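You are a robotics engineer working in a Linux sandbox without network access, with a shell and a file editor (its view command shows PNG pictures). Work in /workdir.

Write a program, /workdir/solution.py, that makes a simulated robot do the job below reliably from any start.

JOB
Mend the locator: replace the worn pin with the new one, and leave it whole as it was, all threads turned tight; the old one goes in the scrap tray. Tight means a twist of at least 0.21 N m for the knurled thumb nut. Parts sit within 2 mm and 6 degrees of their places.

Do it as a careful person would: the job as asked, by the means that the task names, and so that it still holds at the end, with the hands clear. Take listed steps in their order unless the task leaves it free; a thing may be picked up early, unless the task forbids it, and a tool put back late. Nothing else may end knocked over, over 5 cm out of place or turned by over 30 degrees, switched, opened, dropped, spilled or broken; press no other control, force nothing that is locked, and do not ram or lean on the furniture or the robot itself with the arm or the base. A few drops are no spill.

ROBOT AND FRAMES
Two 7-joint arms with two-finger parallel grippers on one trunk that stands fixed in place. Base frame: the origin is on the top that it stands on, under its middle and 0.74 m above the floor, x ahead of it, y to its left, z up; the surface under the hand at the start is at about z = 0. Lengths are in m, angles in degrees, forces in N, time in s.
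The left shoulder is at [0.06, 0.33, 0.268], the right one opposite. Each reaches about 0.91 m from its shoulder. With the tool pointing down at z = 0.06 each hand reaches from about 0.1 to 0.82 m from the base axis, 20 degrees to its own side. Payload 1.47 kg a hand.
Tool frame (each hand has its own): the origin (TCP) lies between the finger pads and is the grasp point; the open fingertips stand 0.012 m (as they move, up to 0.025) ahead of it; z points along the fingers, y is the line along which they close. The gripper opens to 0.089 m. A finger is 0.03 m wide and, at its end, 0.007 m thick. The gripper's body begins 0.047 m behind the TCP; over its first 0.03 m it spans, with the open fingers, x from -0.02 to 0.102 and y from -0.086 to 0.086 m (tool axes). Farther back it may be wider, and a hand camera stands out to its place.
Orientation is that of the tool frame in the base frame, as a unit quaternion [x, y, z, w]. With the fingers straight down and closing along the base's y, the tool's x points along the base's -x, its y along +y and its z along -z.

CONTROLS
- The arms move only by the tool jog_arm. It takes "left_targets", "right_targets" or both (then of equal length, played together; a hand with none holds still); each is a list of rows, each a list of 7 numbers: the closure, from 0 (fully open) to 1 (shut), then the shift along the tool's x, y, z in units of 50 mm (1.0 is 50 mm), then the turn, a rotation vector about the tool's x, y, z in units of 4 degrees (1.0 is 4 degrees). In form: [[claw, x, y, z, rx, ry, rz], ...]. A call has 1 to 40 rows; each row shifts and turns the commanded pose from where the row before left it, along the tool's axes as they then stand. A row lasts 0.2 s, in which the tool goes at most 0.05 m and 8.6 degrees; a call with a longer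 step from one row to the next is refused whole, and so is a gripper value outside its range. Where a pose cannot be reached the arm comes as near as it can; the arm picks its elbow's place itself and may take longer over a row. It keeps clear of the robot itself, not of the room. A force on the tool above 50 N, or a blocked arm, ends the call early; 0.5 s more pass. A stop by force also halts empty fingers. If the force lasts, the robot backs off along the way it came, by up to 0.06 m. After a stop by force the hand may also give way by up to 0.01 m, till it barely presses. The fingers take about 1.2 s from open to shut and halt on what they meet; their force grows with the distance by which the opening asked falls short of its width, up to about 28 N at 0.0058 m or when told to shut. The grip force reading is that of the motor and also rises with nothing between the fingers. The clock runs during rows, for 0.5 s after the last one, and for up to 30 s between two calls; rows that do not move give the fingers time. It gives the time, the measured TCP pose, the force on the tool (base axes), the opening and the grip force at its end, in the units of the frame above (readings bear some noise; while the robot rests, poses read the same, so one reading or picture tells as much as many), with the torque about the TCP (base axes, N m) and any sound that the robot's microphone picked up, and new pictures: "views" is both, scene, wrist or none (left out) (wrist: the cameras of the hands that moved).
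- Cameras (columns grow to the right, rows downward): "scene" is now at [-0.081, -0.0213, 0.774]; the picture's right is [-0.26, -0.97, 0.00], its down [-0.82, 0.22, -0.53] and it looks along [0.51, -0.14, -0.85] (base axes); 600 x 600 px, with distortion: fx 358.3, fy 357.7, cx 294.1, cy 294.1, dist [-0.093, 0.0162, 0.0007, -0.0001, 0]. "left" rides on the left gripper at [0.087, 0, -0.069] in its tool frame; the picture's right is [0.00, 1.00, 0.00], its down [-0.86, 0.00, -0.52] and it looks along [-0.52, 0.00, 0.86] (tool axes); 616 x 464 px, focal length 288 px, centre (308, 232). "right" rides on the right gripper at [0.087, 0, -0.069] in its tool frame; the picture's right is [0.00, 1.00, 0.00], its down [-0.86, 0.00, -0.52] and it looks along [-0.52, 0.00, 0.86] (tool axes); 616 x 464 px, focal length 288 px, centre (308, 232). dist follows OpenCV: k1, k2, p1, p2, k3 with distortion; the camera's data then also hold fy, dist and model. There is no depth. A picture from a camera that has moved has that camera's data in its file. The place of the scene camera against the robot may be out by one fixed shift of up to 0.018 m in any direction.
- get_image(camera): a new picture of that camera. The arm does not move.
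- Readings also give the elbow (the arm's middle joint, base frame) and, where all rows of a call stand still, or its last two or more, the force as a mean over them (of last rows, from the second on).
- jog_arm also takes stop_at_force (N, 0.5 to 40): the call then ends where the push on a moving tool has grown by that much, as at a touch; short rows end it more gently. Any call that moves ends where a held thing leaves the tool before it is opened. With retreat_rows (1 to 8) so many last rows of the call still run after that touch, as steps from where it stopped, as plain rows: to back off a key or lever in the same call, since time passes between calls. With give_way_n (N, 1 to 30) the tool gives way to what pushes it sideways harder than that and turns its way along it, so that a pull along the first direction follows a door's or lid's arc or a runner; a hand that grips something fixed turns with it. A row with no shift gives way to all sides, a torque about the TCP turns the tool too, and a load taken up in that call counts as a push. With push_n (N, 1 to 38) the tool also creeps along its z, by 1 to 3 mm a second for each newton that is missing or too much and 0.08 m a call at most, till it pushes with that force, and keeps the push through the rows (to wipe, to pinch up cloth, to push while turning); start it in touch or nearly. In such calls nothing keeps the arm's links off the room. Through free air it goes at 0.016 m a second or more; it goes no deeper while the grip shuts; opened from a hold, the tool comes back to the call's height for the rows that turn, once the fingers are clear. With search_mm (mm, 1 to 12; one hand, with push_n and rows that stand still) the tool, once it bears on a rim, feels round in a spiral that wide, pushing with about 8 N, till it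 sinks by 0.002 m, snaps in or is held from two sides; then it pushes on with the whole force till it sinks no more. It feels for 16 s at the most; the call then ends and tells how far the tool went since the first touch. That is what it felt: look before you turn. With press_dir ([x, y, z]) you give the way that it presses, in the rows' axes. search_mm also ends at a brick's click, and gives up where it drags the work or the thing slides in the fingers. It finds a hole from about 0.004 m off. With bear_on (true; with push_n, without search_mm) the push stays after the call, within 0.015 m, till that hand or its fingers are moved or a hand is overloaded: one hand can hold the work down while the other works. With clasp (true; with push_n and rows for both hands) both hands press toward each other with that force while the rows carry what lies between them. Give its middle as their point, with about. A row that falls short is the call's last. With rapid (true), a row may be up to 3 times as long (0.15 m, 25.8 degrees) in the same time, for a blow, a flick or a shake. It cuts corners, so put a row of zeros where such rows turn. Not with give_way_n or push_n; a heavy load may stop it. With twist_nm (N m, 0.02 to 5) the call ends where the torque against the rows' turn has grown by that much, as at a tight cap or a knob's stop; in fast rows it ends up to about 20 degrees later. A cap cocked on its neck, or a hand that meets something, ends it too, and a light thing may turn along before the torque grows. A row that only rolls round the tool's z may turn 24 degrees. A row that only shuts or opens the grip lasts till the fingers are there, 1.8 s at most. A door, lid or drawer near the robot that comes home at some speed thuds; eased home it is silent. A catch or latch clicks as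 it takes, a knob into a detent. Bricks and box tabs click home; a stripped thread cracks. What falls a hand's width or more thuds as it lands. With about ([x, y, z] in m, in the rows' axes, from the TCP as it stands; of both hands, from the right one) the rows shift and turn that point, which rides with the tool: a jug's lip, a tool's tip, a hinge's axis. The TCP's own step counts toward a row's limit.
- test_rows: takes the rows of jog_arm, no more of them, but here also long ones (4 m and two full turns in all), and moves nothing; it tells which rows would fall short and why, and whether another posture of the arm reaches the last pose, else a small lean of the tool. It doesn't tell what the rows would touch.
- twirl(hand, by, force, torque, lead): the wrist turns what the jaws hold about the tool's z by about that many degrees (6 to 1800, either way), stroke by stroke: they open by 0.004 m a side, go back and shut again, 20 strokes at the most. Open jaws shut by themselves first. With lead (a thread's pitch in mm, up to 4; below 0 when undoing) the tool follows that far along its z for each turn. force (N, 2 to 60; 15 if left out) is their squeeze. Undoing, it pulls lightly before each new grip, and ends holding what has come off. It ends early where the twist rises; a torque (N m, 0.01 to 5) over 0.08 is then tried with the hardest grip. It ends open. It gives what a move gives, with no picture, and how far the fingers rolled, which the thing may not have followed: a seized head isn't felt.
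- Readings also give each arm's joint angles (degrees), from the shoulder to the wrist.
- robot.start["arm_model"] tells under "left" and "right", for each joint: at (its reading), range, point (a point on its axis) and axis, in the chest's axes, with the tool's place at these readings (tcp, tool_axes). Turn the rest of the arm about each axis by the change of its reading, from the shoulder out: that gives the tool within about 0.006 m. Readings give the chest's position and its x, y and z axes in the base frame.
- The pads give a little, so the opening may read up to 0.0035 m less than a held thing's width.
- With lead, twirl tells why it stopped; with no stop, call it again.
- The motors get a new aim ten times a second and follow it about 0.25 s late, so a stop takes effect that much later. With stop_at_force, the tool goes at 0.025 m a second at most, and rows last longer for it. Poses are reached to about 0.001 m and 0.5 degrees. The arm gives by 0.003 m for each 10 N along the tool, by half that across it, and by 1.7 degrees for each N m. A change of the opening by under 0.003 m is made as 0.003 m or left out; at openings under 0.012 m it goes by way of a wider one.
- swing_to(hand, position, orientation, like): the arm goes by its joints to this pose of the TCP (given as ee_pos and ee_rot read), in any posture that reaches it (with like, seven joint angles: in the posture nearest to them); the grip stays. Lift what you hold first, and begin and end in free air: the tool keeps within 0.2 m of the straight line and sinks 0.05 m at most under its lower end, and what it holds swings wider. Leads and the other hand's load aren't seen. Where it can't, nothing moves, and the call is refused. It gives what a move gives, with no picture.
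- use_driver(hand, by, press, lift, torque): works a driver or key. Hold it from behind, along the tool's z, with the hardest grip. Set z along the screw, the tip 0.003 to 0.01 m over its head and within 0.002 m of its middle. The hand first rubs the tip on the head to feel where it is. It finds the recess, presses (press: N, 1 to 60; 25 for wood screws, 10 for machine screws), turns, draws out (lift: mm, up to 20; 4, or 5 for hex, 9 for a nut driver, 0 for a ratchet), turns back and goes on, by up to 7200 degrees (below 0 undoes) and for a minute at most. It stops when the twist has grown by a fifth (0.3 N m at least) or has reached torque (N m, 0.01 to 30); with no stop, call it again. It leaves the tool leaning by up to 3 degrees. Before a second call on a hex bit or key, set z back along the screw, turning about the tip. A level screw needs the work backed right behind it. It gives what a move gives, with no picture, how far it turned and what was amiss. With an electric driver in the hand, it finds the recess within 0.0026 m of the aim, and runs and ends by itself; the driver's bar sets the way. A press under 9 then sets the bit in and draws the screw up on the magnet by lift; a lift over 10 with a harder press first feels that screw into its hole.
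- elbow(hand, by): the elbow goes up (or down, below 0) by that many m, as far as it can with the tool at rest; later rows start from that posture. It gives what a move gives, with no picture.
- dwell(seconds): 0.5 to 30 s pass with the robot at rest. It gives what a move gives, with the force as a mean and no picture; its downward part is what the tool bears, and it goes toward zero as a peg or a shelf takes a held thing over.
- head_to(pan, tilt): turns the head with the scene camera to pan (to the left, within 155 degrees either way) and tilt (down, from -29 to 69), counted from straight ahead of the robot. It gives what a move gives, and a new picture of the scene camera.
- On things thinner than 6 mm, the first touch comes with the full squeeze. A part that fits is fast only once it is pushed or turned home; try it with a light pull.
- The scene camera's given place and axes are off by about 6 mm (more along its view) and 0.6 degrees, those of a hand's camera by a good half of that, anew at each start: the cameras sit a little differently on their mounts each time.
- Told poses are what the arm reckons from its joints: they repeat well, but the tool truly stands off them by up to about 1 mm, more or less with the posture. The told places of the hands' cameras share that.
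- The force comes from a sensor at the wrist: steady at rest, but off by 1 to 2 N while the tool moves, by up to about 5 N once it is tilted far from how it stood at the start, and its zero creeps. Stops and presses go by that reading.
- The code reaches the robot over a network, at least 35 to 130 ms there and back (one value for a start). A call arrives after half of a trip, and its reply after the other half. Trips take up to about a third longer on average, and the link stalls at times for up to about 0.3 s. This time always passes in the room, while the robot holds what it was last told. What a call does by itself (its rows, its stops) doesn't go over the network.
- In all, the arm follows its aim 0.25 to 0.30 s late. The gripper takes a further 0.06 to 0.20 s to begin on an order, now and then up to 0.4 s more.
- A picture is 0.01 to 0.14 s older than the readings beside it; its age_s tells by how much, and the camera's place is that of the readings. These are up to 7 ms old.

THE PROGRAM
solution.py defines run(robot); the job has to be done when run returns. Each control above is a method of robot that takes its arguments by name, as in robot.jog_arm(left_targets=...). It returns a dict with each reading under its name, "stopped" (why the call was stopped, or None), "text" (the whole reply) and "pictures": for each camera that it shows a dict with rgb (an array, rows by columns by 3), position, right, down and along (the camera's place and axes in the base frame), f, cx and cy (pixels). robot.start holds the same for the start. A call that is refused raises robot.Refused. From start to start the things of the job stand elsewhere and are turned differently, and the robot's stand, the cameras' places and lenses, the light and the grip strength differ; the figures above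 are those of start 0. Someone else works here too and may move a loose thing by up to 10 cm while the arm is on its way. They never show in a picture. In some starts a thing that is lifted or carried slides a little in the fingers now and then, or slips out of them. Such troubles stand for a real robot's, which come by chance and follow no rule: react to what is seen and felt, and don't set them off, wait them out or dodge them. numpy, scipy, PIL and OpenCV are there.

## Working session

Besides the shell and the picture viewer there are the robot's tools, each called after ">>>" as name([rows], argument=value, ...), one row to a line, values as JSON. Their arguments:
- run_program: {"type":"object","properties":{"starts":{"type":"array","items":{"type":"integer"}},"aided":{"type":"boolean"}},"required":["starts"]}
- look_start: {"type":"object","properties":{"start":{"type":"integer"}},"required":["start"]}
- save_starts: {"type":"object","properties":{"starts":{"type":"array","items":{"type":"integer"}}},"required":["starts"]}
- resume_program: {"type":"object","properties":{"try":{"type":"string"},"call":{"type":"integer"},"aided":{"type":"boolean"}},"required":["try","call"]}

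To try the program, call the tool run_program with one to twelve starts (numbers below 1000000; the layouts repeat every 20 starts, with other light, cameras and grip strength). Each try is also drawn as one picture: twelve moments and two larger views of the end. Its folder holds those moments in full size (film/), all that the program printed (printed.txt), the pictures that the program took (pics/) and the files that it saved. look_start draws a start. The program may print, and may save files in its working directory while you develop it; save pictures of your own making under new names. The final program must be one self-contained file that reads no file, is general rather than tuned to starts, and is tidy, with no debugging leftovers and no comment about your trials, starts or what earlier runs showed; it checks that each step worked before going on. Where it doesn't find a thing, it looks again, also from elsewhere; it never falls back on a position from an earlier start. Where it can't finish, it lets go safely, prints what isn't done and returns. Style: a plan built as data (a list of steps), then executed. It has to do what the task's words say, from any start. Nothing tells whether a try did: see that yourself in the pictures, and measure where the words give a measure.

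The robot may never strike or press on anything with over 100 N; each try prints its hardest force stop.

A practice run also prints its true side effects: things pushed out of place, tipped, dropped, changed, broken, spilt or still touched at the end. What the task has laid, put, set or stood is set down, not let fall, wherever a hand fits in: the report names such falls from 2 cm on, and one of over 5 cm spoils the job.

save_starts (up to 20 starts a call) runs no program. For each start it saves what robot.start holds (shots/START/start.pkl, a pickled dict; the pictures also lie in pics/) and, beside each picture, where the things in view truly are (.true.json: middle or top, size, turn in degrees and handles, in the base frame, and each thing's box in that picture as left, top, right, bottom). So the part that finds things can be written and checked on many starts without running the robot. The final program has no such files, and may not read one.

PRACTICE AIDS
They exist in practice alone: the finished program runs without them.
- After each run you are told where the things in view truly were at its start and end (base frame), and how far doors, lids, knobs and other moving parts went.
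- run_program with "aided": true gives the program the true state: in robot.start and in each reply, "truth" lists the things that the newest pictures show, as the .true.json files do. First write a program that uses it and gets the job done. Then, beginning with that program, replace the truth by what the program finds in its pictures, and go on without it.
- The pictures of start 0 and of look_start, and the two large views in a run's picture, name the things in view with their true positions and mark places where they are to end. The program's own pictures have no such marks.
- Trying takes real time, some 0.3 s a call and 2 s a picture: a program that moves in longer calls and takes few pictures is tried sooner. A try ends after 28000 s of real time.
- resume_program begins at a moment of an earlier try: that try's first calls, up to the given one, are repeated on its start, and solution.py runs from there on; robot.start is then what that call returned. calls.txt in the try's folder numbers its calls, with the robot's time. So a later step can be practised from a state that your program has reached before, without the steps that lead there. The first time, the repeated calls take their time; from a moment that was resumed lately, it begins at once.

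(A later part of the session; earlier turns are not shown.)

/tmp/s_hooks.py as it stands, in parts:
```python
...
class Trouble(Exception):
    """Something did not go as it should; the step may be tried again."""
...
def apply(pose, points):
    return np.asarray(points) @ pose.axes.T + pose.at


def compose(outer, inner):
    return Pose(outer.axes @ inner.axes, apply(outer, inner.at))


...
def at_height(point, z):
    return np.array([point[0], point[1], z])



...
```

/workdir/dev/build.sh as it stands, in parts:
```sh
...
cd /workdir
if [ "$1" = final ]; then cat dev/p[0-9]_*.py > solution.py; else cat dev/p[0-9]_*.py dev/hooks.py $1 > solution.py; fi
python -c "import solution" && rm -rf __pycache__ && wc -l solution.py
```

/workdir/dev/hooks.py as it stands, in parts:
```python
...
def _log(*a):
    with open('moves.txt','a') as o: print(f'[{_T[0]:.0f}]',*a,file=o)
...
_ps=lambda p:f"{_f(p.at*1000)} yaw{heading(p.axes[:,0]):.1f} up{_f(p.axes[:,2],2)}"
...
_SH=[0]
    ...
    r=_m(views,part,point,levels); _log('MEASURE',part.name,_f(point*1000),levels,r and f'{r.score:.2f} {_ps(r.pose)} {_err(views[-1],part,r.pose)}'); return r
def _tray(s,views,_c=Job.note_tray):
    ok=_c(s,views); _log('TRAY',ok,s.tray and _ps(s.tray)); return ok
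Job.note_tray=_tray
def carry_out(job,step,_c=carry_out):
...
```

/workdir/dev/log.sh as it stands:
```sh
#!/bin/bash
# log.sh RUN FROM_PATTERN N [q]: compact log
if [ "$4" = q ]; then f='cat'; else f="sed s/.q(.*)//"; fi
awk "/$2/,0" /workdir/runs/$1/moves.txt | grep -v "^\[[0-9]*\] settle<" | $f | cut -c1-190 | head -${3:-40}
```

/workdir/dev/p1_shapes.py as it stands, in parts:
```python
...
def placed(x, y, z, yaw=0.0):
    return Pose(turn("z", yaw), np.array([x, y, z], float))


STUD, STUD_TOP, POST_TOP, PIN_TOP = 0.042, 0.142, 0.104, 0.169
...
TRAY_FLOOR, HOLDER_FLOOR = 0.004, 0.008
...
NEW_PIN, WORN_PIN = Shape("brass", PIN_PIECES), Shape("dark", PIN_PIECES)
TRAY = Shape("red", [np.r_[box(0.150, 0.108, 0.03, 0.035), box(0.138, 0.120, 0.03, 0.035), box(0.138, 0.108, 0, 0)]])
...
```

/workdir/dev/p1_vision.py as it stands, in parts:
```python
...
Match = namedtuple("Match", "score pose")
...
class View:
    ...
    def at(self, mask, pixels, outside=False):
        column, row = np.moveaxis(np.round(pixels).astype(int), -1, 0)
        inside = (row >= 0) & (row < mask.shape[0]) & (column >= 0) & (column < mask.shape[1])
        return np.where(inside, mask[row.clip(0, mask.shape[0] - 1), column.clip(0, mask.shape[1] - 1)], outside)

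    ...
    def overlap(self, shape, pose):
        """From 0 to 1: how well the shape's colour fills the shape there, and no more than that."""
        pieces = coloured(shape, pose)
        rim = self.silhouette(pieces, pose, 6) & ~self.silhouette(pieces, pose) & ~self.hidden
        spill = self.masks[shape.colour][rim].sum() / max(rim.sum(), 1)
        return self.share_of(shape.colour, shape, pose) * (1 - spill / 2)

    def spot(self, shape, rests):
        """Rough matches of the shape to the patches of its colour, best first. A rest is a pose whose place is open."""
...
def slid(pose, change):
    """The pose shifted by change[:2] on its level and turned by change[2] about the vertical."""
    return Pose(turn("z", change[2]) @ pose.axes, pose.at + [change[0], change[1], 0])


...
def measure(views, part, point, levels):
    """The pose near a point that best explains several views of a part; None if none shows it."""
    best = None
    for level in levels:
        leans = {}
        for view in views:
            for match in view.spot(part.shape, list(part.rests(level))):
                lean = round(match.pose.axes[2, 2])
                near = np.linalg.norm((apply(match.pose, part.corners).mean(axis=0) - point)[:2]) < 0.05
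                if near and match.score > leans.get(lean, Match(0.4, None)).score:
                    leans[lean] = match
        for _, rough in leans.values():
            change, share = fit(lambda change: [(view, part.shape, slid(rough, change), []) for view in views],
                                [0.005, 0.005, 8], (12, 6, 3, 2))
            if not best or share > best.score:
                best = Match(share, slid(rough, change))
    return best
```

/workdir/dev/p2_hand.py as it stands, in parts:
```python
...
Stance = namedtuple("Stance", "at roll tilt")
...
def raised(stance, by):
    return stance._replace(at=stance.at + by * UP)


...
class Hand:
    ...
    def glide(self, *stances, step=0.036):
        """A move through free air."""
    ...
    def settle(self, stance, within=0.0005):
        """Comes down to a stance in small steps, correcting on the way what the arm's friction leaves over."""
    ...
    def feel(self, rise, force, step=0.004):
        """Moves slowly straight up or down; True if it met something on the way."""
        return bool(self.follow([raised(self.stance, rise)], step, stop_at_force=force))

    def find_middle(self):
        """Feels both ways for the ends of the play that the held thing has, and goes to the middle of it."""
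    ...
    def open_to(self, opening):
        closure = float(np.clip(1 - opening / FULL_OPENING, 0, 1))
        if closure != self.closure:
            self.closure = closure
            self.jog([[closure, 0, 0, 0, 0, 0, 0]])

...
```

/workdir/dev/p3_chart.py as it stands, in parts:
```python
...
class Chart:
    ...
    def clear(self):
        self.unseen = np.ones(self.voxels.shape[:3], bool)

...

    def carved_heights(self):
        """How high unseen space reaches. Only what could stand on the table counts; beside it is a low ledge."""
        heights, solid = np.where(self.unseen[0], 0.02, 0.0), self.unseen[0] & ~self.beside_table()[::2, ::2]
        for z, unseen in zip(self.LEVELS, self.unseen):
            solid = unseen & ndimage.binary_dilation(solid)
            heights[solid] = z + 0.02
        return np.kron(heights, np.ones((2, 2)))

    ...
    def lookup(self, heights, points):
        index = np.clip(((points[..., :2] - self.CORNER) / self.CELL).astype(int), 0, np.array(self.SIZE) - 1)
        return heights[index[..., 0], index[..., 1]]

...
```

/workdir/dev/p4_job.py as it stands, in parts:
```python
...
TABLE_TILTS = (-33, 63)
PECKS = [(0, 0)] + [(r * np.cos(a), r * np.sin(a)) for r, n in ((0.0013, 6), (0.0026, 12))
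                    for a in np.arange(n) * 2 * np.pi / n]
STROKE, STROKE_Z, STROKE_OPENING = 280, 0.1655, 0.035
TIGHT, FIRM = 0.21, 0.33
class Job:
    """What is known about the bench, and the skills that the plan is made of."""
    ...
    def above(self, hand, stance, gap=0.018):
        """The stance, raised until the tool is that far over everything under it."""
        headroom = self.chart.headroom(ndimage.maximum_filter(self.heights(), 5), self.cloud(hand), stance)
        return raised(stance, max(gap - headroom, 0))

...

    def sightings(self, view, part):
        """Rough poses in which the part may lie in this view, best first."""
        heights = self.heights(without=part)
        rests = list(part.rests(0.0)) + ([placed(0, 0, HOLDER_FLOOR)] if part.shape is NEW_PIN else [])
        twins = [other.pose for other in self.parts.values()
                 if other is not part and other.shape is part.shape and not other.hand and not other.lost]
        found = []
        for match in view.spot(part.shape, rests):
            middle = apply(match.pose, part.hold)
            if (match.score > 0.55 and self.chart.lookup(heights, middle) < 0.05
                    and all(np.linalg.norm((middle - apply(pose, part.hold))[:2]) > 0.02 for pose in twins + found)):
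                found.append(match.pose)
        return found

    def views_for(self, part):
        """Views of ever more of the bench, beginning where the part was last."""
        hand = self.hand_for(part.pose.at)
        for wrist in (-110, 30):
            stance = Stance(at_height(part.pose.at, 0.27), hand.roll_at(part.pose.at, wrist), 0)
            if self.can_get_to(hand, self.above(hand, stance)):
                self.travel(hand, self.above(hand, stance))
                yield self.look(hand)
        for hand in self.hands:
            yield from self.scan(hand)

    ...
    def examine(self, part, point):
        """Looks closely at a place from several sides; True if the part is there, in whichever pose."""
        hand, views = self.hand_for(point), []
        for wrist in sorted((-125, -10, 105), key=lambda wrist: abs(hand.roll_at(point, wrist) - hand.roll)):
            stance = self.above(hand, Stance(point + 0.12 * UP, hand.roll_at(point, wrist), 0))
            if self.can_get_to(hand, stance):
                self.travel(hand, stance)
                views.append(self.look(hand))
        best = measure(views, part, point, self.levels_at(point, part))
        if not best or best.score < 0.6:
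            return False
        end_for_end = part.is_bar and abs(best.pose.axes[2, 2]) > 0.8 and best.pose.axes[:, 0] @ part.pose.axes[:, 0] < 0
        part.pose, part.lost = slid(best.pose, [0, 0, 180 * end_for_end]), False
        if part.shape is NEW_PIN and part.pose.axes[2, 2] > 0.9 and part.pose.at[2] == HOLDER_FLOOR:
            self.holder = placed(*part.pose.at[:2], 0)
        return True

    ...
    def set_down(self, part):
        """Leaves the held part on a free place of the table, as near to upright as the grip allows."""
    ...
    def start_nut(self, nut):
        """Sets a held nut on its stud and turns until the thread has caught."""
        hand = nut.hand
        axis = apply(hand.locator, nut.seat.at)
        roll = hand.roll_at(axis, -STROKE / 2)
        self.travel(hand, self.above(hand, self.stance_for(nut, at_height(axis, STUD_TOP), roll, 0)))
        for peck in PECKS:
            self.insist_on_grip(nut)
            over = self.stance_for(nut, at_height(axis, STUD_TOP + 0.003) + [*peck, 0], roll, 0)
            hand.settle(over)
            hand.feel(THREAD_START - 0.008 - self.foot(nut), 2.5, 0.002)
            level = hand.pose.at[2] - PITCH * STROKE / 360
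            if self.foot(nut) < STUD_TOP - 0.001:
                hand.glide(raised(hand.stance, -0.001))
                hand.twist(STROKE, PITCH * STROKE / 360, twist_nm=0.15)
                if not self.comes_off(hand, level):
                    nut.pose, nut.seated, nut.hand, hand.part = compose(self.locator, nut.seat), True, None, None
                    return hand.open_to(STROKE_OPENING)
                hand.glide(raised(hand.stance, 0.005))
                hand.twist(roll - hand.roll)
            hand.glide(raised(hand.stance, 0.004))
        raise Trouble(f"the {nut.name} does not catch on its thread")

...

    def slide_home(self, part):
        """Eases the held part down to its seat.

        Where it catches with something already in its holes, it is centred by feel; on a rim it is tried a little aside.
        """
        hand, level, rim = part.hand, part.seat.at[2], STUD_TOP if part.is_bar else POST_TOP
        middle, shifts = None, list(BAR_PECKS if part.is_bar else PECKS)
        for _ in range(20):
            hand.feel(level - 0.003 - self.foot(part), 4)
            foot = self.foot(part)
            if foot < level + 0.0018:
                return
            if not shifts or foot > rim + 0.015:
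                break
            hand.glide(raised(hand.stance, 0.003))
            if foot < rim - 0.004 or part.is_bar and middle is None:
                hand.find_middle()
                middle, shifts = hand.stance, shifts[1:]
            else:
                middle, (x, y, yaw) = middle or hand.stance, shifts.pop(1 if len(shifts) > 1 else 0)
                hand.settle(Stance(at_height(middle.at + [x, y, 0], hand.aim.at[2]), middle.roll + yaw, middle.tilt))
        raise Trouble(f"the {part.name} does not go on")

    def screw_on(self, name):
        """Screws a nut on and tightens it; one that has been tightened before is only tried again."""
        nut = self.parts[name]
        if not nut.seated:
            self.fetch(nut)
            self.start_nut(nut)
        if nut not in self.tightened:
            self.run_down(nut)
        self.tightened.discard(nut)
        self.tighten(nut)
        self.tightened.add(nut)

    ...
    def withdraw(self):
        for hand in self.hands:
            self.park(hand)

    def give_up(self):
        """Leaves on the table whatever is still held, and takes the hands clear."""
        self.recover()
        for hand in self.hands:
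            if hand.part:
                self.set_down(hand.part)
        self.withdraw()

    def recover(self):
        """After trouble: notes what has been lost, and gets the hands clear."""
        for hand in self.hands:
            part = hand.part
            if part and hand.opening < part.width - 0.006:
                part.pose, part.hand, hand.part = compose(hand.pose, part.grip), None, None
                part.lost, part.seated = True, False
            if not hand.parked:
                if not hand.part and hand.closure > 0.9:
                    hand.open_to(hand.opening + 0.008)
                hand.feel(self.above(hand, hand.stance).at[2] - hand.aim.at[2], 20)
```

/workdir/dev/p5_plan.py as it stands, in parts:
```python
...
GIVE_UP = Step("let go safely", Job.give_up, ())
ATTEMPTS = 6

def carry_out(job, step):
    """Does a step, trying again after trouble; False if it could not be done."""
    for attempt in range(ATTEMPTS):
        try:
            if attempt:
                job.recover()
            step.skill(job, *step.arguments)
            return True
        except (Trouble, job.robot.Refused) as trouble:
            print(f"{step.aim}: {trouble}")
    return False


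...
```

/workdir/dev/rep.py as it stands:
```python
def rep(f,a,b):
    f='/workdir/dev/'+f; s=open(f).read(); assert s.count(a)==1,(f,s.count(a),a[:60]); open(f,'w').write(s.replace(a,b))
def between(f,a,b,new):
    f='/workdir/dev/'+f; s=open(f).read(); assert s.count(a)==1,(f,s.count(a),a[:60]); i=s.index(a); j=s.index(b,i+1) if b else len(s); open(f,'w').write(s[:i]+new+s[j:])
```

```bash
cd /workdir; python - <<'E'
exec(open('/workdir/dev/rep.py').read())
F='p4_job.py'
between(F,'    def slide_home(self, part):','    def screw_on(','''    def slide_home(self, part):
        """Eases the held part down to its seat; where it hangs on a rim, tries a little aside."""
        hand, middle = part.hand, part.hand.stance
        for number, (x, y, yaw) in enumerate(BAR_PECKS if part.is_bar else PECKS):
            if number:
                hand.settle(Stance(at_height(middle.at + [x, y, 0], hand.aim.at[2]), middle.roll + yaw, middle.tilt))
            if self.ease_down(part):
                return
            if part.is_bar and number == 0:
                hand.find_middle()
                middle = hand.stance
        raise Trouble(f"the {part.name} does not go on")

    def ease_down(self, part):
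        """Lowers a part that is lined up, centring it by feel wherever it catches; False if it hangs on the rim."""
        hand, level, rim = part.hand, part.seat.at[2], STUD_TOP if part.is_bar else POST_TOP
        for _ in range(6):
            hand.feel(level - 0.003 - self.foot(part), 4)
            foot = self.foot(part)
            if foot < level + 0.0018:
                return True
            hand.glide(raised(hand.stance, 0.003))
            if foot > rim - 0.004:
                return False
            hand.find_middle()
        raise Trouble(f"the {part.name} does not go right down")

''')
between(F,'PECKS = [(0, 0)]','STROKE, STROKE_Z','''PECKS = [(0, 0, 0)] + [(r * np.cos(a), r * np.sin(a), 0) for r, n in ((0.0013, 6), (0.0026, 12))   # x, y, yaw
                       for a in np.arange(n) * 2 * np.pi / n]
BAR_PECKS = [(0, 0, yaw) for yaw in (0, 0, 1.2, -1.2, 2.4, -2.4)] + PECKS[1:7]
''')
rep(F,'at_height(axis, STUD_TOP + 0.003) + [*peck, 0]','at_height(axis, STUD_TOP + 0.003) + peck')
between(F,'    def sightings(self, view, part):','    def views_for(','''    def sightings(self, view, part):
        """Rough poses in which the part may lie on the table in this view, best first."""
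        heights = self.heights(without=part)
        rests = list(part.rests(0.0)) + ([placed(0, 0, HOLDER_FLOOR)] if part.shape is NEW_PIN else [])
        twins = [other.pose for other in self.parts.values()
                 if other is not part and other.shape is part.shape and not other.hand and not other.lost]
        found = []
        for match in view.spot(part.shape, rests):
            middle = apply(match.pose, part.hold)
            if (match.score > 0.45 and self.chart.is_on_table(middle) and self.chart.lookup(heights, middle) < 0.1
                    and all(np.linalg.norm((middle - apply(pose, part.hold))[:2]) > 0.02 for pose in twins + found)):
                found.append(match.pose)
        return found

''')
rep('p3_chart.py','''    def carved_heights(self):''','''    def is_on_table(self, point):
        """Whether the table has been seen on all sides of a point."""
        offsets = (self.voxels[0][~self.unseen[0]] - point)[:, :2]
        offsets = offsets[np.linalg.norm(offsets, axis=1) < 0.15]
        return len(offsets) > 0 and offsets.min(axis=0).max() < 0.01 and offsets.max(axis=0).min() > -0.01

    def carved_heights(self):''')
rep(F,'        if not best or best.score < 0.6:\n','        if not best or best.score < 0.4:\n')
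rep('p1_vision.py','''            if not best or share > best.score:
                best = Match(share, slid(rough, change))''','''            overlap = np.mean([view.overlap(part.shape, slid(rough, change)) for view in views])
            if overlap > 0.6 and (not best or share > best.score):
                best = Match(share, slid(rough, change))''')
rep('hooks.py','''def _tray(s,views,_c=Job.note_tray):
    ok=_c(s,views); _log('TRAY',ok,s.tray and _ps(s.tray)); return ok
Job.note_tray=_tray''','''def _tray(s,view,rough,_c=Job.confirm_tray):
    ok=_c(s,view,rough); _log('TRAY',ok,f'{_SH[0]:.2f}',s.tray and _ps(s.tray)); return ok
Job.confirm_tray=_tray''')
between(F,'    def recover(self):',None,'''    def recover(self):
        """After trouble: notes what has been lost, and gets the hands clear."""
        for hand in self.hands:
            part = hand.part
            if part and hand.opening < part.width - 0.006:
                part.pose, part.hand, hand.part = compose(hand.pose, part.grip), None, None
                part.lost, part.seated = True, False
            if not hand.parked:
                if not hand.part and hand.closure > 0.9:
                    hand.open_to(hand.opening + 0.008)
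                hand.feel(self.above(hand, hand.stance).at[2] - hand.aim.at[2], 20)

    def empty_hands(self):
        for hand in self.hands:
            if hand.part:
                self.set_down(hand.part)
''')
rep(F,'''        self.recover()
        for hand in self.hands:
            if hand.part:
                self.set_down(hand.part)
        self.withdraw()''','''        self.recover()
        self.empty_hands()
        self.withdraw()''')
rep('p5_plan.py','''    """Does a step, trying again after trouble; False if it could not be done."""''','''    """Does a step, trying again after trouble, now and then with a fresh grasp; False if it could not be done."""''')
rep('p5_plan.py','''                job.recover()
''','''                job.recover()
            if attempt % 3 == 2:
                job.empty_hands()
''')
rep('p5_plan.py','ATTEMPTS = 6','ATTEMPTS = 8')
E
dev/build.sh; dev/log.sh 016_start103 "===== take off the rest" 30 | cut -c1-170
```

```text
1532 solution.py
[338] ===== take off the rest block calls 188
[340] open_to<approach<take r (380.7 -354.0 59.7) r38.8 t-0.6 F(0.5 -0.1 0.0) T0.00 w62.1  
[344] travel<approach<take r (235.0 149.4 170.6) r90.3 t0.0 F(0.3 -0.1 0.2) T0.00 w62.1  
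[346] feel<take<take_off r (235.2 149.7 142.6) r90.3 t0.1 F(0.5 -0.1 0.2) T0.01 w62.1  
[349] open_to<take<take_off r (235.1 149.8 143.3) r90.3 t0.1 F(0.6 0.7 0.2) T0.04 w42.0  
[353] feel<take<take_off r (235.0 149.0 214.5) r90.3 t0.1 F(0.4 -0.3 -5.6) T0.00 w42.0  
[353] VIEW 27 check_grip<take<take_off
[353] HELD rest block 0.73 d(-0.0 0.0 -0.2) hold(0.3 0.0 19.1) lean-0.1 ERR(0.1 0.3 0.4) yaw-0.3 ttilt0
[353] TROUBLE the right hand lost what it held
[357] travel<set_down<take_off r (457.2 -163.1 156.4) r90.4 t0.2 F(0.5 -0.1 0.0) T0.00 w0.0:  heard: thud
[358] open_to<recover r (457.0 -162.9 156.3) r90.3 t0.2 F(0.3 -0.1 0.1) T0.01 w8.1  
[364] feel<recover r (457.1 -163.1 254.0) r90.3 t0.2 F(0.3 -0.2 0.1) T0.00 w8.1  
[366] travel<views_for<search r (457.0 -163.1 270.7) r47.0 t0.2 F(0.4 -0.2 0.0) T0.00 w8.1  
[366] VIEW 28 views_for<search<take_off
[369] travel<examine<search r (466.3 -183.2 138.6) r35.2 t-0.3 F(0.2 0.0 0.1) T0.01 w8.1  
[369] VIEW 29 examine<search<take_off
[374] travel<examine<search r (466.8 -182.8 256.0) r150.0 t-0.1 F(0.2 -0.2 0.2) T0.00 w8.1  
[374] VIEW 30 examine<search<take_off
[378] travel<examine<search r (466.8 -183.3 254.1) r-95.0 t-0.0 F(0.2 -0.1 0.2) T0.00 w8.1  
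[378] VIEW 31 examine<search<take_off
[378] MEASURE rest block (467.0 -182.9 17.4) [np.float64(0.0)] 0.59 (466.2 -182.5 0.0) yaw93.1 up(0.00 0.00 1.00) ERR(0.2 0.5 0.0) yaw0.1 ttilt0
[378] MEASURE rest block (564.1 -1086.0 17.4) [0.0] None
[384] travel<views_for<search r (456.8 -162.9 270.9) r-173.0 t0.2 F(0.5 -0.3 0.2) T0.00 w8.1  
[384] VIEW 32 views_for<search<take_off
[388] park<make_way<can_get_to r (279.8 -481.0 361.1) r114.3 t0.0 F(0.3 -0.1 0.3) T-0.01 w8.1  
[392] travel<examine<search l (-212.8 465.0 309.5) r151.6 t0.1 F(-0.3 0.1 0.1) T0.00 w88.7  
[392] VIEW 33 examine<search<take_off
[396] travel<examine<search l (-212.3 465.6 136.9) r36.8 t-0.0 F(-0.5 0.3 0.2) T0.00 w88.7  
[396] VIEW 34 examine<search<take_off
[402] travel<examine<search l (-212.2 465.9 136.7) r-78.6 t-0.1 F(-0.5 0.4 0.0) T0.00 w88.7  
```

>>> run_program(starts=[122,123,124,126,127,128,129,130,131,132,133,134], aided=true)

```text
start 122: the program ran to its end; ended at 1513 s after 1431 calls; force stops 0; side effects: none; picture: runs/021_start122/film.png
truly, at the start (base frame, m): new pin middle [0.34, 0.35, 0.053], turned -90.0 degrees; blue keeper plate middle [0.285, 0.15, 0.11], turned -90.0 degrees; black rest block middle [0.285, 0.15, 0.127], turned -90.0 degrees; knurled thumb nut middle [0.285, 0.192, 0.141], turned -90.0 degrees; knurled thumb nut middle [0.285, 0.108, 0.141], turned -90.0 degrees; worn pin middle [0.285, 0.15, 0.124], turned -90.0 degrees; loc scrap top [0.266, -0.116, 0.004], turned -120.0 degrees; leaflet middle [0.608, 0.158, 0.133], turned -95.0 degrees; scrap tray middle [0.266, -0.116, 0.018], turned -120.0 degrees
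truly, at the end (base frame, m): new pin middle [0.285, 0.15, 0.124], turned -119.0 degrees; blue keeper plate middle [0.285, 0.15, 0.11], turned -90.0 degrees; black rest block middle [0.285, 0.15, 0.127], turned -90.0 degrees; knurled thumb nut middle [0.267, 0.175, 0.145], turned -139.0 degrees; knurled thumb nut middle [0.285, 0.108, 0.141], turned -3.0 degrees; worn pin middle [0.268, -0.11, 0.014], turned 158.0 degrees; loc scrap top [0.266, -0.116, 0.004], turned -120.0 degrees
take off the second nut: the right hand lost what it held
take off the keeper plate: the right hand lost what it held
screw on the second nut: the second nut does not catch on its thread
screw on the second nut: the second nut does not catch on its thread
screw on the second nut: the second nut does not catch on its thread
screw on the second nut: the second nut does not catch on its thread
screw on the second nut: the second nut does not catch on its thread
screw on the second nut: the second nut does not catch on its thread
screw on the second nut: the second nut does not catch on its thread
screw on the second nut: the second nut slipped out of the fingers
Not done: screw on the second nut; make sure that the first nut is still tight; make sure that the worn pin still lies in the tray; take the hands clear

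start 123: the program ran to its end; ended at 845 s after 542 calls; force stops 0; side effects: none; picture: runs/021_start123/film.png
truly, at the start (base frame, m): new pin middle [0.29, 0.35, 0.053], turned -90.0 degrees; blue keeper plate middle [0.235, 0.15, 0.11], turned -90.0 degrees; black rest block middle [0.235, 0.15, 0.127], turned -90.0 degrees; knurled thumb nut middle [0.235, 0.192, 0.141], turned -90.0 degrees; knurled thumb nut middle [0.235, 0.108, 0.141], turned -90.0 degrees; worn pin middle [0.235, 0.15, 0.124], turned -90.0 degrees; loc scrap top [0.284, -0.124, 0.004], turned -112.0 degrees; leaflet middle [0.538, 0.198, 0.133], turned -103.0 degrees; scrap tray middle [0.284, -0.124, 0.018], turned -112.0 degrees
truly, at the end (base frame, m): new pin middle [0.235, 0.15, 0.124], turned -120.0 degrees; blue keeper plate middle [0.235, 0.15, 0.11], turned -90.0 degrees; black rest block middle [0.235, 0.15, 0.127], turned -90.0 degrees; knurled thumb nut middle [0.235, 0.192, 0.141], turned -40.0 degrees; knurled thumb nut middle [0.235, 0.108, 0.141], turned -48.0 degrees; worn pin middle [0.292, -0.126, 0.013], turned -23.0 degrees; loc scrap top [0.284, -0.124, 0.004], turned -112.0 degrees
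The locator is mended.

start 124: the program ran to its end; ended at 828 s after 580 calls; force stops 0; side effects: none; picture: runs/021_start124/film.png
truly, at the start (base frame, m): new pin middle [0.34, 0.2, 0.053], turned -90.0 degrees; blue keeper plate middle [0.285, 0.0, 0.11], turned -90.0 degrees; black rest block middle [0.285, 0.0, 0.127], turned -90.0 degrees; knurled thumb nut middle [0.285, 0.042, 0.141], turned -90.0 degrees; knurled thumb nut middle [0.285, -0.042, 0.141], turned -90.0 degrees; worn pin middle [0.285, 0.0, 0.124], turned -90.0 degrees; loc scrap top [0.444, -0.267, 0.004], turned -112.0 degrees; leaflet middle [0.499, 0.129, 0.133], turned -80.0 degrees; scrap tray middle [0.444, -0.267, 0.018], turned -112.0 degrees
truly, at the end (base frame, m): new pin middle [0.285, 0.0, 0.124], turned -165.0 degrees; blue keeper plate middle [0.285, 0.0, 0.11], turned -90.0 degrees; black rest block middle [0.285, 0.001, 0.127], turned -90.0 degrees; knurled thumb nut middle [0.285, 0.042, 0.141], turned -21.0 degrees; knurled thumb nut middle [0.285, -0.042, 0.141], turned -23.0 degrees; worn pin middle [0.449, -0.27, 0.013], turned 155.0 degrees; loc scrap top [0.444, -0.267, 0.004], turned -112.0 degrees; scrap tray middle [0.444, -0.267, 0.018], turned -112.0 degrees
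The locator is mended.

start 126: the program ran to its end; ended at 836 s after 519 calls; force stops 0; side effects: none; picture: runs/021_start126/film.png
truly, at the start (base frame, m): new pin middle [0.29, 0.35, 0.053], turned -90.0 degrees; blue keeper plate middle [0.235, 0.15, 0.11], turned -90.0 degrees; black rest block middle [0.235, 0.15, 0.127], turned -90.0 degrees; knurled thumb nut middle [0.235, 0.192, 0.141], turned -90.0 degrees; knurled thumb nut middle [0.235, 0.108, 0.141], turned -90.0 degrees; worn pin middle [0.235, 0.15, 0.124], turned -90.0 degrees; loc scrap top [0.253, -0.157, 0.004], turned -116.0 degrees; leaflet middle [0.512, 0.19, 0.133], turned -87.0 degrees; scrap tray middle [0.253, -0.157, 0.018], turned -116.0 degrees
truly, at the end (base frame, m): new pin middle [0.235, 0.15, 0.124], turned -117.0 degrees; blue keeper plate middle [0.235, 0.151, 0.11], turned -90.0 degrees; black rest block middle [0.235, 0.15, 0.127], turned -90.0 degrees; knurled thumb nut middle [0.235, 0.192, 0.141], turned -16.0 degrees; knurled thumb nut middle [0.235, 0.108, 0.141], turned 2.0 degrees; worn pin middle [0.256, -0.157, 0.013], turned -161.0 degrees; loc scrap top [0.253, -0.157, 0.004], turned -116.0 degrees
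fit the new pin: the left hand lost what it held
The locator is mended.

start 127: the program ran to its end; ended at 755 s after 489 calls; force stops 0; side effects: none; picture: runs/021_start127/film.png
truly, at the start (base frame, m): new pin middle [0.34, 0.15, 0.053], turned -90.0 degrees; blue keeper plate middle [0.285, -0.05, 0.11], turned -90.0 degrees; black rest block middle [0.285, -0.05, 0.127], turned -90.0 degrees; knurled thumb nut middle [0.285, -0.008, 0.141], turned -90.0 degrees; knurled thumb nut middle [0.285, -0.092, 0.141], turned -90.0 degrees; worn pin middle [0.285, -0.05, 0.124], turned -90.0 degrees; loc scrap top [0.293, -0.265, 0.004], turned -99.0 degrees; scrap tray middle [0.293, -0.265, 0.018], turned -99.0 degrees; leaflet middle [0.623, 0.033, 0.133], turned -88.0 degrees
truly, at the end (base frame, m): new pin middle [0.285, -0.05, 0.124], turned -135.0 degrees; blue keeper plate middle [0.285, -0.05, 0.11], turned -90.0 degrees; black rest block middle [0.285, -0.049, 0.127], turned -90.0 degrees; knurled thumb nut middle [0.285, -0.008, 0.141], turned 46.0 degrees; knurled thumb nut middle [0.285, -0.092, 0.141], turned 15.0 degrees; worn pin middle [0.29, -0.257, 0.014], turned -42.0 degrees; loc scrap top [0.293, -0.265, 0.004], turned -99.0 degrees; scrap tray middle [0.293, -0.265, 0.018], turned -99.0 degrees
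The locator is mended.

start 128: the program ran to its end; ended at 800 s after 507 calls; force stops 0; side effects: none; picture: runs/021_start128/film.png
truly, at the start (base frame, m): new pin middle [0.29, 0.15, 0.053], turned -90.0 degrees; blue keeper plate middle [0.235, -0.05, 0.11], turned -90.0 degrees; black rest block middle [0.235, -0.05, 0.127], turned -90.0 degrees; knurled thumb nut middle [0.235, -0.008, 0.141], turned -90.0 degrees; knurled thumb nut middle [0.235, -0.092, 0.141], turned -90.0 degrees; worn pin middle [0.235, -0.05, 0.124], turned -90.0 degrees; loc scrap top [0.325, -0.33, 0.004], turned -76.0 degrees; leaflet middle [0.547, -0.151, 0.133], turned -98.0 degrees; scrap tray middle [0.325, -0.33, 0.018], turned -76.0 degrees
truly, at the end (base frame, m): new pin middle [0.235, -0.05, 0.124], turned -135.0 degrees; blue keeper plate middle [0.235, -0.05, 0.11], turned -90.0 degrees; black rest block middle [0.235, -0.05, 0.127], turned -90.0 degrees; knurled thumb nut middle [0.235, -0.008, 0.141], turned 17.0 degrees; knurled thumb nut middle [0.235, -0.092, 0.141], turned -11.0 degrees; worn pin middle [0.328, -0.331, 0.013], turned -168.0 degrees; loc scrap top [0.325, -0.33, 0.004], turned -76.0 degrees; scrap tray middle [0.325, -0.33, 0.018], turned -76.0 degrees
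The locator is mended.

start 129: the program ran to its end; ended at 815 s after 552 calls; force stops 0; side effects: none; picture: runs/021_start129/film.png
truly, at the start (base frame, m): new pin middle [0.39, 0.3, 0.053], turned -90.0 degrees; blue keeper plate middle [0.335, 0.1, 0.11], turned -90.0 degrees; black rest block middle [0.335, 0.1, 0.127], turned -90.0 degrees; knurled thumb nut middle [0.335, 0.142, 0.141], turned -90.0 degrees; knurled thumb nut middle [0.335, 0.058, 0.141], turned -90.0 degrees; worn pin middle [0.335, 0.1, 0.124], turned -90.0 degrees; loc scrap top [0.322, -0.096, 0.004], turned -116.0 degrees; leaflet middle [0.574, 0.178, 0.133], turned -85.0 degrees; scrap tray middle [0.322, -0.096, 0.018], turned -116.0 degrees
truly, at the end (base frame, m): new pin middle [0.335, 0.1, 0.124], turned -30.0 degrees; blue keeper plate middle [0.335, 0.1, 0.11], turned -90.0 degrees; black rest block middle [0.335, 0.1, 0.127], turned -90.0 degrees; knurled thumb nut middle [0.335, 0.142, 0.141], turned -152.0 degrees; knurled thumb nut middle [0.335, 0.058, 0.141], turned -44.0 degrees; worn pin middle [0.329, -0.094, 0.014], turned 180.0 degrees; loc scrap top [0.322, -0.096, 0.004], turned -116.0 degrees
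The locator is mended.

start 130: the program ran to its end; ended at 779 s after 493 calls; force stops 0; side effects: none; picture: runs/021_start130/film.png
truly, at the start (base frame, m): new pin middle [0.39, 0.25, 0.053], turned -90.0 degrees; blue keeper plate middle [0.335, 0.05, 0.11], turned -90.0 degrees; black rest block middle [0.335, 0.05, 0.127], turned -90.0 degrees; knurled thumb nut middle [0.335, 0.092, 0.141], turned -90.0 degrees; knurled thumb nut middle [0.335, 0.008, 0.141], turned -90.0 degrees; worn pin middle [0.335, 0.05, 0.124], turned -90.0 degrees; loc scrap top [0.344, -0.192, 0.004], turned -56.0 degrees; scrap tray middle [0.344, -0.192, 0.018], turned -56.0 degrees; leaflet middle [0.607, -0.02, 0.133], turned -92.0 degrees
truly, at the end (base frame, m): new pin middle [0.335, 0.05, 0.124], turned -90.0 degrees; blue keeper plate middle [0.335, 0.05, 0.11], turned -90.0 degrees; black rest block middle [0.335, 0.05, 0.127], turned -90.0 degrees; knurled thumb nut middle [0.335, 0.092, 0.141], turned 50.0 degrees; knurled thumb nut middle [0.335, 0.008, 0.141], turned 6.0 degrees; worn pin middle [0.346, -0.192, 0.014], turned -149.0 degrees
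The locator is mended.

start 131: the program ran to its end; ended at 809 s after 515 calls; force stops 0; side effects: none; picture: runs/021_start131/film.png
truly, at the start (base frame, m): new pin middle [0.34, 0.35, 0.053], turned -90.0 degrees; blue keeper plate middle [0.285, 0.15, 0.11], turned -90.0 degrees; black rest block middle [0.285, 0.15, 0.127], turned -90.0 degrees; knurled thumb nut middle [0.285, 0.192, 0.141], turned -90.0 degrees; knurled thumb nut middle [0.285, 0.108, 0.141], turned -90.0 degrees; worn pin middle [0.285, 0.15, 0.124], turned -90.0 degrees; loc scrap top [0.428, -0.113, 0.004], turned -75.0 degrees; scrap tray middle [0.428, -0.113, 0.018], turned -75.0 degrees
truly, at the end (base frame, m): new pin middle [0.285, 0.15, 0.124], turned -119.0 degrees; blue keeper plate middle [0.285, 0.151, 0.11], turned -90.0 degrees; black rest block middle [0.285, 0.15, 0.127], turned -90.0 degrees
The locator is mended.

start 132: the program ran to its end; ended at 812 s after 481 calls; force stops 0; side effects: none; picture: runs/021_start132/film.png
truly, at the start (base frame, m): new pin middle [0.29, 0.2, 0.053], turned -90.0 degrees; blue keeper plate middle [0.235, 0.0, 0.11], turned -90.0 degrees; black rest block middle [0.235, 0.0, 0.127], turned -90.0 degrees; knurled thumb nut middle [0.235, 0.042, 0.141], turned -90.0 degrees; knurled thumb nut middle [0.235, -0.042, 0.141], turned -90.0 degrees; worn pin middle [0.235, 0.0, 0.124], turned -90.0 degrees; loc scrap top [0.316, -0.292, 0.004], turned -65.0 degrees; leaflet middle [0.538, -0.028, 0.133], turned -96.0 degrees; scrap tray middle [0.316, -0.292, 0.018], turned -65.0 degrees
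truly, at the end (base frame, m): new pin middle [0.235, 0.0, 0.124], turned -135.0 degrees; blue keeper plate middle [0.235, 0.0, 0.11], turned -90.0 degrees; black rest block middle [0.235, 0.0, 0.127], turned -90.0 degrees; knurled thumb nut middle [0.235, 0.042, 0.141], turned 10.0 degrees; knurled thumb nut middle [0.235, -0.042, 0.141], turned 14.0 degrees; worn pin middle [0.322, -0.288, 0.013], turned -158.0 degrees; loc scrap top [0.316, -0.292, 0.004], turned -65.0 degrees; scrap tray middle [0.316, -0.292, 0.018], turned -65.0 degrees
The locator is mended.

start 133: the program ran to its end; ended at 778 s after 486 calls; force stops 0; side effects: none; picture: runs/021_start133/film.png
truly, at the start (base frame, m): new pin middle [0.39, 0.25, 0.053], turned -90.0 degrees; blue keeper plate middle [0.335, 0.05, 0.11], turned -90.0 degrees; black rest block middle [0.335, 0.05, 0.127], turned -90.0 degrees; knurled thumb nut middle [0.335, 0.092, 0.141], turned -90.0 degrees; knurled thumb nut middle [0.335, 0.008, 0.141], turned -90.0 degrees; worn pin middle [0.335, 0.05, 0.124], turned -90.0 degrees; loc scrap top [0.435, -0.191, 0.004], turned -110.0 degrees; leaflet middle [0.594, 0.149, 0.133], turned -81.0 degrees; scrap tray middle [0.435, -0.191, 0.018], turned -110.0 degrees
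truly, at the end (base frame, m): new pin middle [0.335, 0.05, 0.124], turned -46.0 degrees; blue keeper plate middle [0.335, 0.051, 0.11], turned -90.0 degrees; black rest block middle [0.335, 0.051, 0.127], turned -90.0 degrees; knurled thumb nut middle [0.335, 0.092, 0.141], turned -9.0 degrees; knurled thumb nut middle [0.335, 0.008, 0.141], turned -39.0 degrees; worn pin middle [0.44, -0.193, 0.013], turned 157.0 degrees; loc scrap top [0.435, -0.191, 0.004], turned -110.0 degrees
The locator is mended.

start 134: the program ran to its end; ended at 842 s after 572 calls; force stops 0; side effects: none; picture: runs/021_start134/film.png
truly, at the start (base frame, m): new pin middle [0.34, 0.2, 0.053], turned -90.0 degrees; blue keeper plate middle [0.285, 0.0, 0.11], turned -90.0 degrees; black rest block middle [0.285, 0.0, 0.127], turned -90.0 degrees; knurled thumb nut middle [0.285, 0.042, 0.141], turned -90.0 degrees; knurled thumb nut middle [0.285, -0.042, 0.141], turned -90.0 degrees; worn pin middle [0.285, 0.0, 0.124], turned -90.0 degrees; loc scrap top [0.269, -0.2, 0.004], turned -59.0 degrees; scrap tray middle [0.269, -0.2, 0.018], turned -59.0 degrees; leaflet middle [0.583, 0.071, 0.133], turned -92.0 degrees
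truly, at the end (base frame, m): new pin middle [0.285, 0.0, 0.124], turned -135.0 degrees; blue keeper plate middle [0.285, 0.0, 0.11], turned -90.0 degrees; black rest block middle [0.286, 0.0, 0.127], turned -90.0 degrees; knurled thumb nut middle [0.285, 0.042, 0.141], turned -30.0 degrees; knurled thumb nut middle [0.285, -0.042, 0.141], turned -25.0 degrees; worn pin middle [0.276, -0.2, 0.013], turned -154.0 degrees; loc scrap top [0.269, -0.2, 0.004], turned -59.0 degrees; scrap tray middle [0.269, -0.2, 0.018], turned -59.0 degrees
The locator is mended.
```

```bash
cd /workdir; cat > dev/ev.sh <<'E'
#!/bin/bash
# ev.sh RUN FROM N: events only
awk "/$2/,0" /workdir/runs/$1/moves.txt | grep -E "=====|TROUBLE|CANNOT|HELD|CONFIRM|SEAT|MEASURE|TRAY|heard|find_middle.*XX" | sed 's/ q(.*)//; s/np.float64//g' | cut -c1-170 | head -${3:-40}
E
chmod +x dev/ev.sh; dev/ev.sh 021_start122 "===== take off the second" 16; echo ...; dev/ev.sh 021_start122 "===== take off the keeper" 10;  echo ...; dev/log.sh 021_start122 "===== screw on the second" 34
```

```text
[212] ===== take off the second nut calls 117
[320] HELD second nut 0.96 d(0.0 0.0 0.2) hold(-0.2 0.0 14.5) lean-0.2 ERR(1.1 -0.7 0.0) yaw67.1 ttilt0
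[320] TROUBLE the right hand lost what it held
[342] MEASURE second nut (372.8 -285.7 10.5) [(0.0)] 0.64 (373.1 -285.3 0.0) yaw2.1 up(0.00 0.00 1.00) ERR(2.1 0.7 -3.0) yaw53.1 ttilt47
[342] ===== take off the rest block calls 201
[362] HELD rest block 0.93 d(-0.5 0.0 -0.0) hold(-1.0 0.0 19.0) lean-0.0 ERR(-0.0 -0.1 0.3) yaw0.1 ttilt0
[367] HELD rest block 0.83 d(0.1 0.0 0.1) hold(-0.9 0.0 19.1) lean0.2 ERR(-0.1 -0.5 -0.4) yaw0.1 ttilt0
[371] CONFIRM rest block True ov0.83 sh0.97 d(0.3 0.3 0.0) (394.0 -411.2 0.0) yaw89.9 up(-0.00 0.00 1.00) ERR(0.0 -0.2 0.0) yaw-0.1 ttilt0
[371] ===== take off the keeper plate calls 220
[383] TROUBLE the right hand lost what it held
[403] MEASURE keeper plate (311.0 176.9 6.0) [0.0, (0.014), (0.03), (0.104)] 0.91 (285.3 149.9 104.0) yaw89.9 up(0.00 0.00 1.00) ERR(0.3 -0.1 -0.0) yaw-0.1 ttilt0
[411] CONFIRM keeper plate True ov0.80 sh0.93 d(0.1 -0.2 0.0) (285.3 149.6 104.0) yaw89.9 up(0.00 0.00 1.00) ERR(0.3 -0.4 -0.0) yaw-0.1 ttilt0
[420] HELD keeper plate 0.99 d(-0.3 0.0 0.1) hold(-0.6 0.0 19.9) lean0.1 ERR(0.2 -0.9 0.3) yaw-0.3 ttilt0
[423] HELD keeper plate 0.98 d(-0.1 0.0 3.8) hold(-0.8 0.0 23.8) lean0.3 ERR(0.6 -0.8 -0.1) yaw-0.3 ttilt0
[427] CONFIRM keeper plate True ov0.97 sh1.00 d(0.1 -0.0 0.0) (382.2 1.7 0.0) yaw89.5 up(0.00 0.00 1.00) ERR(0.2 -0.3 0.0) yaw-0.5 ttilt0
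[427] ===== lay the worn pin in the scrap tray calls 260
...
[371] ===== take off the keeper plate calls 220
[383] TROUBLE the right hand lost what it held
[403] MEASURE keeper plate (311.0 176.9 6.0) [0.0, (0.014), (0.03), (0.104)] 0.91 (285.3 149.9 104.0) yaw89.9 up(0.00 0.00 1.00) ERR(0.3 -0.1 -0.0) yaw-0.1 ttilt0
[411] CONFIRM keeper plate True ov0.80 sh0.93 d(0.1 -0.2 0.0) (285.3 149.6 104.0) yaw89.9 up(0.00 0.00 1.00) ERR(0.3 -0.4 -0.0) yaw-0.1 ttilt0
[420] HELD keeper plate 0.99 d(-0.3 0.0 0.1) hold(-0.6 0.0 19.9) lean0.1 ERR(0.2 -0.9 0.3) yaw-0.3 ttilt0
[423] HELD keeper plate 0.98 d(-0.1 0.0 3.8) hold(-0.8 0.0 23.8) lean0.3 ERR(0.6 -0.8 -0.1) yaw-0.3 ttilt0
[427] CONFIRM keeper plate True ov0.97 sh1.00 d(0.1 -0.0 0.0) (382.2 1.7 0.0) yaw89.5 up(0.00 0.00 1.00) ERR(0.2 -0.3 0.0) yaw-0.5 ttilt0
[427] ===== lay the worn pin in the scrap tray calls 260
[441] HELD worn pin 0.68 d(-0.1 0.0 -0.1) hold(-0.6 0.0 13.1) lean-30.1 ERR(0.6 -0.2 0.8) yaw-0.1 ttilt0
[446] TRAY True 0.74 (265.2 -116.0 -0.0) yaw60.6 up(0.00 0.00 1.00)
...
[684] ===== screw on the second nut calls 452
[686] open_to<approach<take r (285.2 108.0 211.0) r71.0 t0.1 F(0.4 -0.3 0.6) T0.01 w48.5  
[689] travel<approach<take r (373.1 -285.4 59.3) r105.0 t0.2 F(-0.2 -0.6 0.8) T0.01 w48.5  
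[689] VIEW 62 approach<take<fetch
[689] CONFIRM second nut True ov0.90 sh0.73 d(-0.3 -1.3 0.0) (372.8 -286.7 0.0) yaw2.1 up(0.00 0.00 1.00) ERR(1.8 -0.7 -3.0) yaw53.1 ttilt47
[692] feel<take<fetch r (373.1 -286.2 27.8) r105.0 t0.2 F(0.1 -0.8 0.8) T0.00 w48.5  
[694] open_to<take<fetch r (373.1 -286.2 28.0) r105.0 t0.2 F(0.2 -0.8 1.0) T0.01 w27.5  
[694] VIEW 63 note_grip<take<fetch
[694] HELD second nut 0.55 d(-0.5 0.0 -0.0) hold(-1.1 0.0 16.0) lean0.2 ERR(1.8 -1.2 -3.0) yaw57.2 ttilt47
[696] feel<take<fetch r (373.4 -285.9 45.9) r105.0 t0.2 F(0.4 -0.5 -0.3) T0.01 w27.5  
[696] VIEW 64 check_grip<take<fetch
[696] HELD second nut 0.60 d(0.0 0.0 -0.1) hold(-1.1 0.0 15.9) lean0.2 ERR(1.1 -0.9 -2.0) yaw57.2 ttilt47
[703] travel<start_nut<screw_on r (283.4 190.9 212.1) r-26.6 t0.1 F(0.3 -0.2 -0.1) T0.00 w27.5  
[703] VIEW 65 check_grip<insist_on_grip<start_nut
[703] HELD second nut 0.64 d(0.0 0.0 -0.2) hold(-1.1 0.0 15.7) lean0.3 ERR(0.3 1.4 -2.6) yaw57.6 ttilt47
[706] feel<start_nut<screw_on r (283.8 191.3 170.0) r-26.5 t0.1 F(0.6 -0.9 0.8) T0.00 w27.5: t 
[707] start_nut<screw_on r (283.9 191.3 174.0) r-26.5 t0.1 F(0.2 -0.6 0.1) T0.00 w27.5  
[707] VIEW 66 check_grip<insist_on_grip<start_nut
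[707] HELD second nut 0.55 d(0.0 0.0 0.1) hold(-1.1 0.0 15.8) lean0.3 ERR(-0.2 1.8 -2.8) yaw57.6 ttilt47
[714] feel<start_nut<screw_on r (285.5 190.9 168.7) r-26.5 t0.2 F(0.2 -1.1 1.0) T0.00 w27.5: t 
[714] start_nut<screw_on r (285.6 191.0 168.7) r-26.5 t0.1 F(0.2 -0.9 2.8) T0.01 w27.5  
[718] twist<start_nut<screw_on r (285.9 191.3 168.4) r-106.3 t-0.4 F(0.6 0.4 3.5) T0.00 w27.5  
[719] comes_off<start_nut<screw_on r (284.8 190.2 170.3) r-106.6 t0.2 F(0.4 -0.4 0.0) T0.01 w27.5  
[719] start_nut<screw_on r (285.2 190.5 175.5) r-106.7 t0.0 F(0.4 -0.3 -0.1) T0.01 w27.5  
[722] twist<start_nut<screw_on r (285.1 190.6 175.0) r-26.8 t-0.2 F(0.1 -0.4 0.0) T0.00 w27.5  
[723] start_nut<screw_on r (285.0 191.0 179.2) r-26.7 t0.2 F(0.5 -0.6 -0.1) T0.00 w27.5  
[723] VIEW 67 check_grip<insist_on_grip<start_nut
[723] HELD second nut 0.53 d(0.0 0.0 -0.3) hold(-1.1 0.0 15.6) lean0.3 ERR(-0.1 1.5 -2.4) yaw57.8 ttilt48
[726] feel<start_nut<screw_on r (285.8 192.2 168.7) r-26.6 t-0.3 F(1.9 -0.7 1.0) T0.01 w27.5: t 
[727] start_nut<screw_on r (284.7 191.9 172.5) r-26.8 t-0.3 F(0.1 -1.0 0.0) T0.02 w27.5  
[727] VIEW 68 check_grip<insist_on_grip<start_nut
[727] HELD second nut 0.57 d(0.0 0.0 -0.0) hold(-1.1 0.0 15.5) lean0.3 ERR(-0.3 1.6 -3.0) yaw57.9 ttilt48
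[731] feel<start_nut<screw_on r (283.7 192.1 169.7) r-26.8 t-0.1 F(0.3 -1.1 1.2) T0.01 w27.5: t 
[732] start_nut<screw_on r (283.9 191.9 173.7) r-26.8 t-0.2 F(0.5 -0.4 -0.1) T0.00 w27.5  
```

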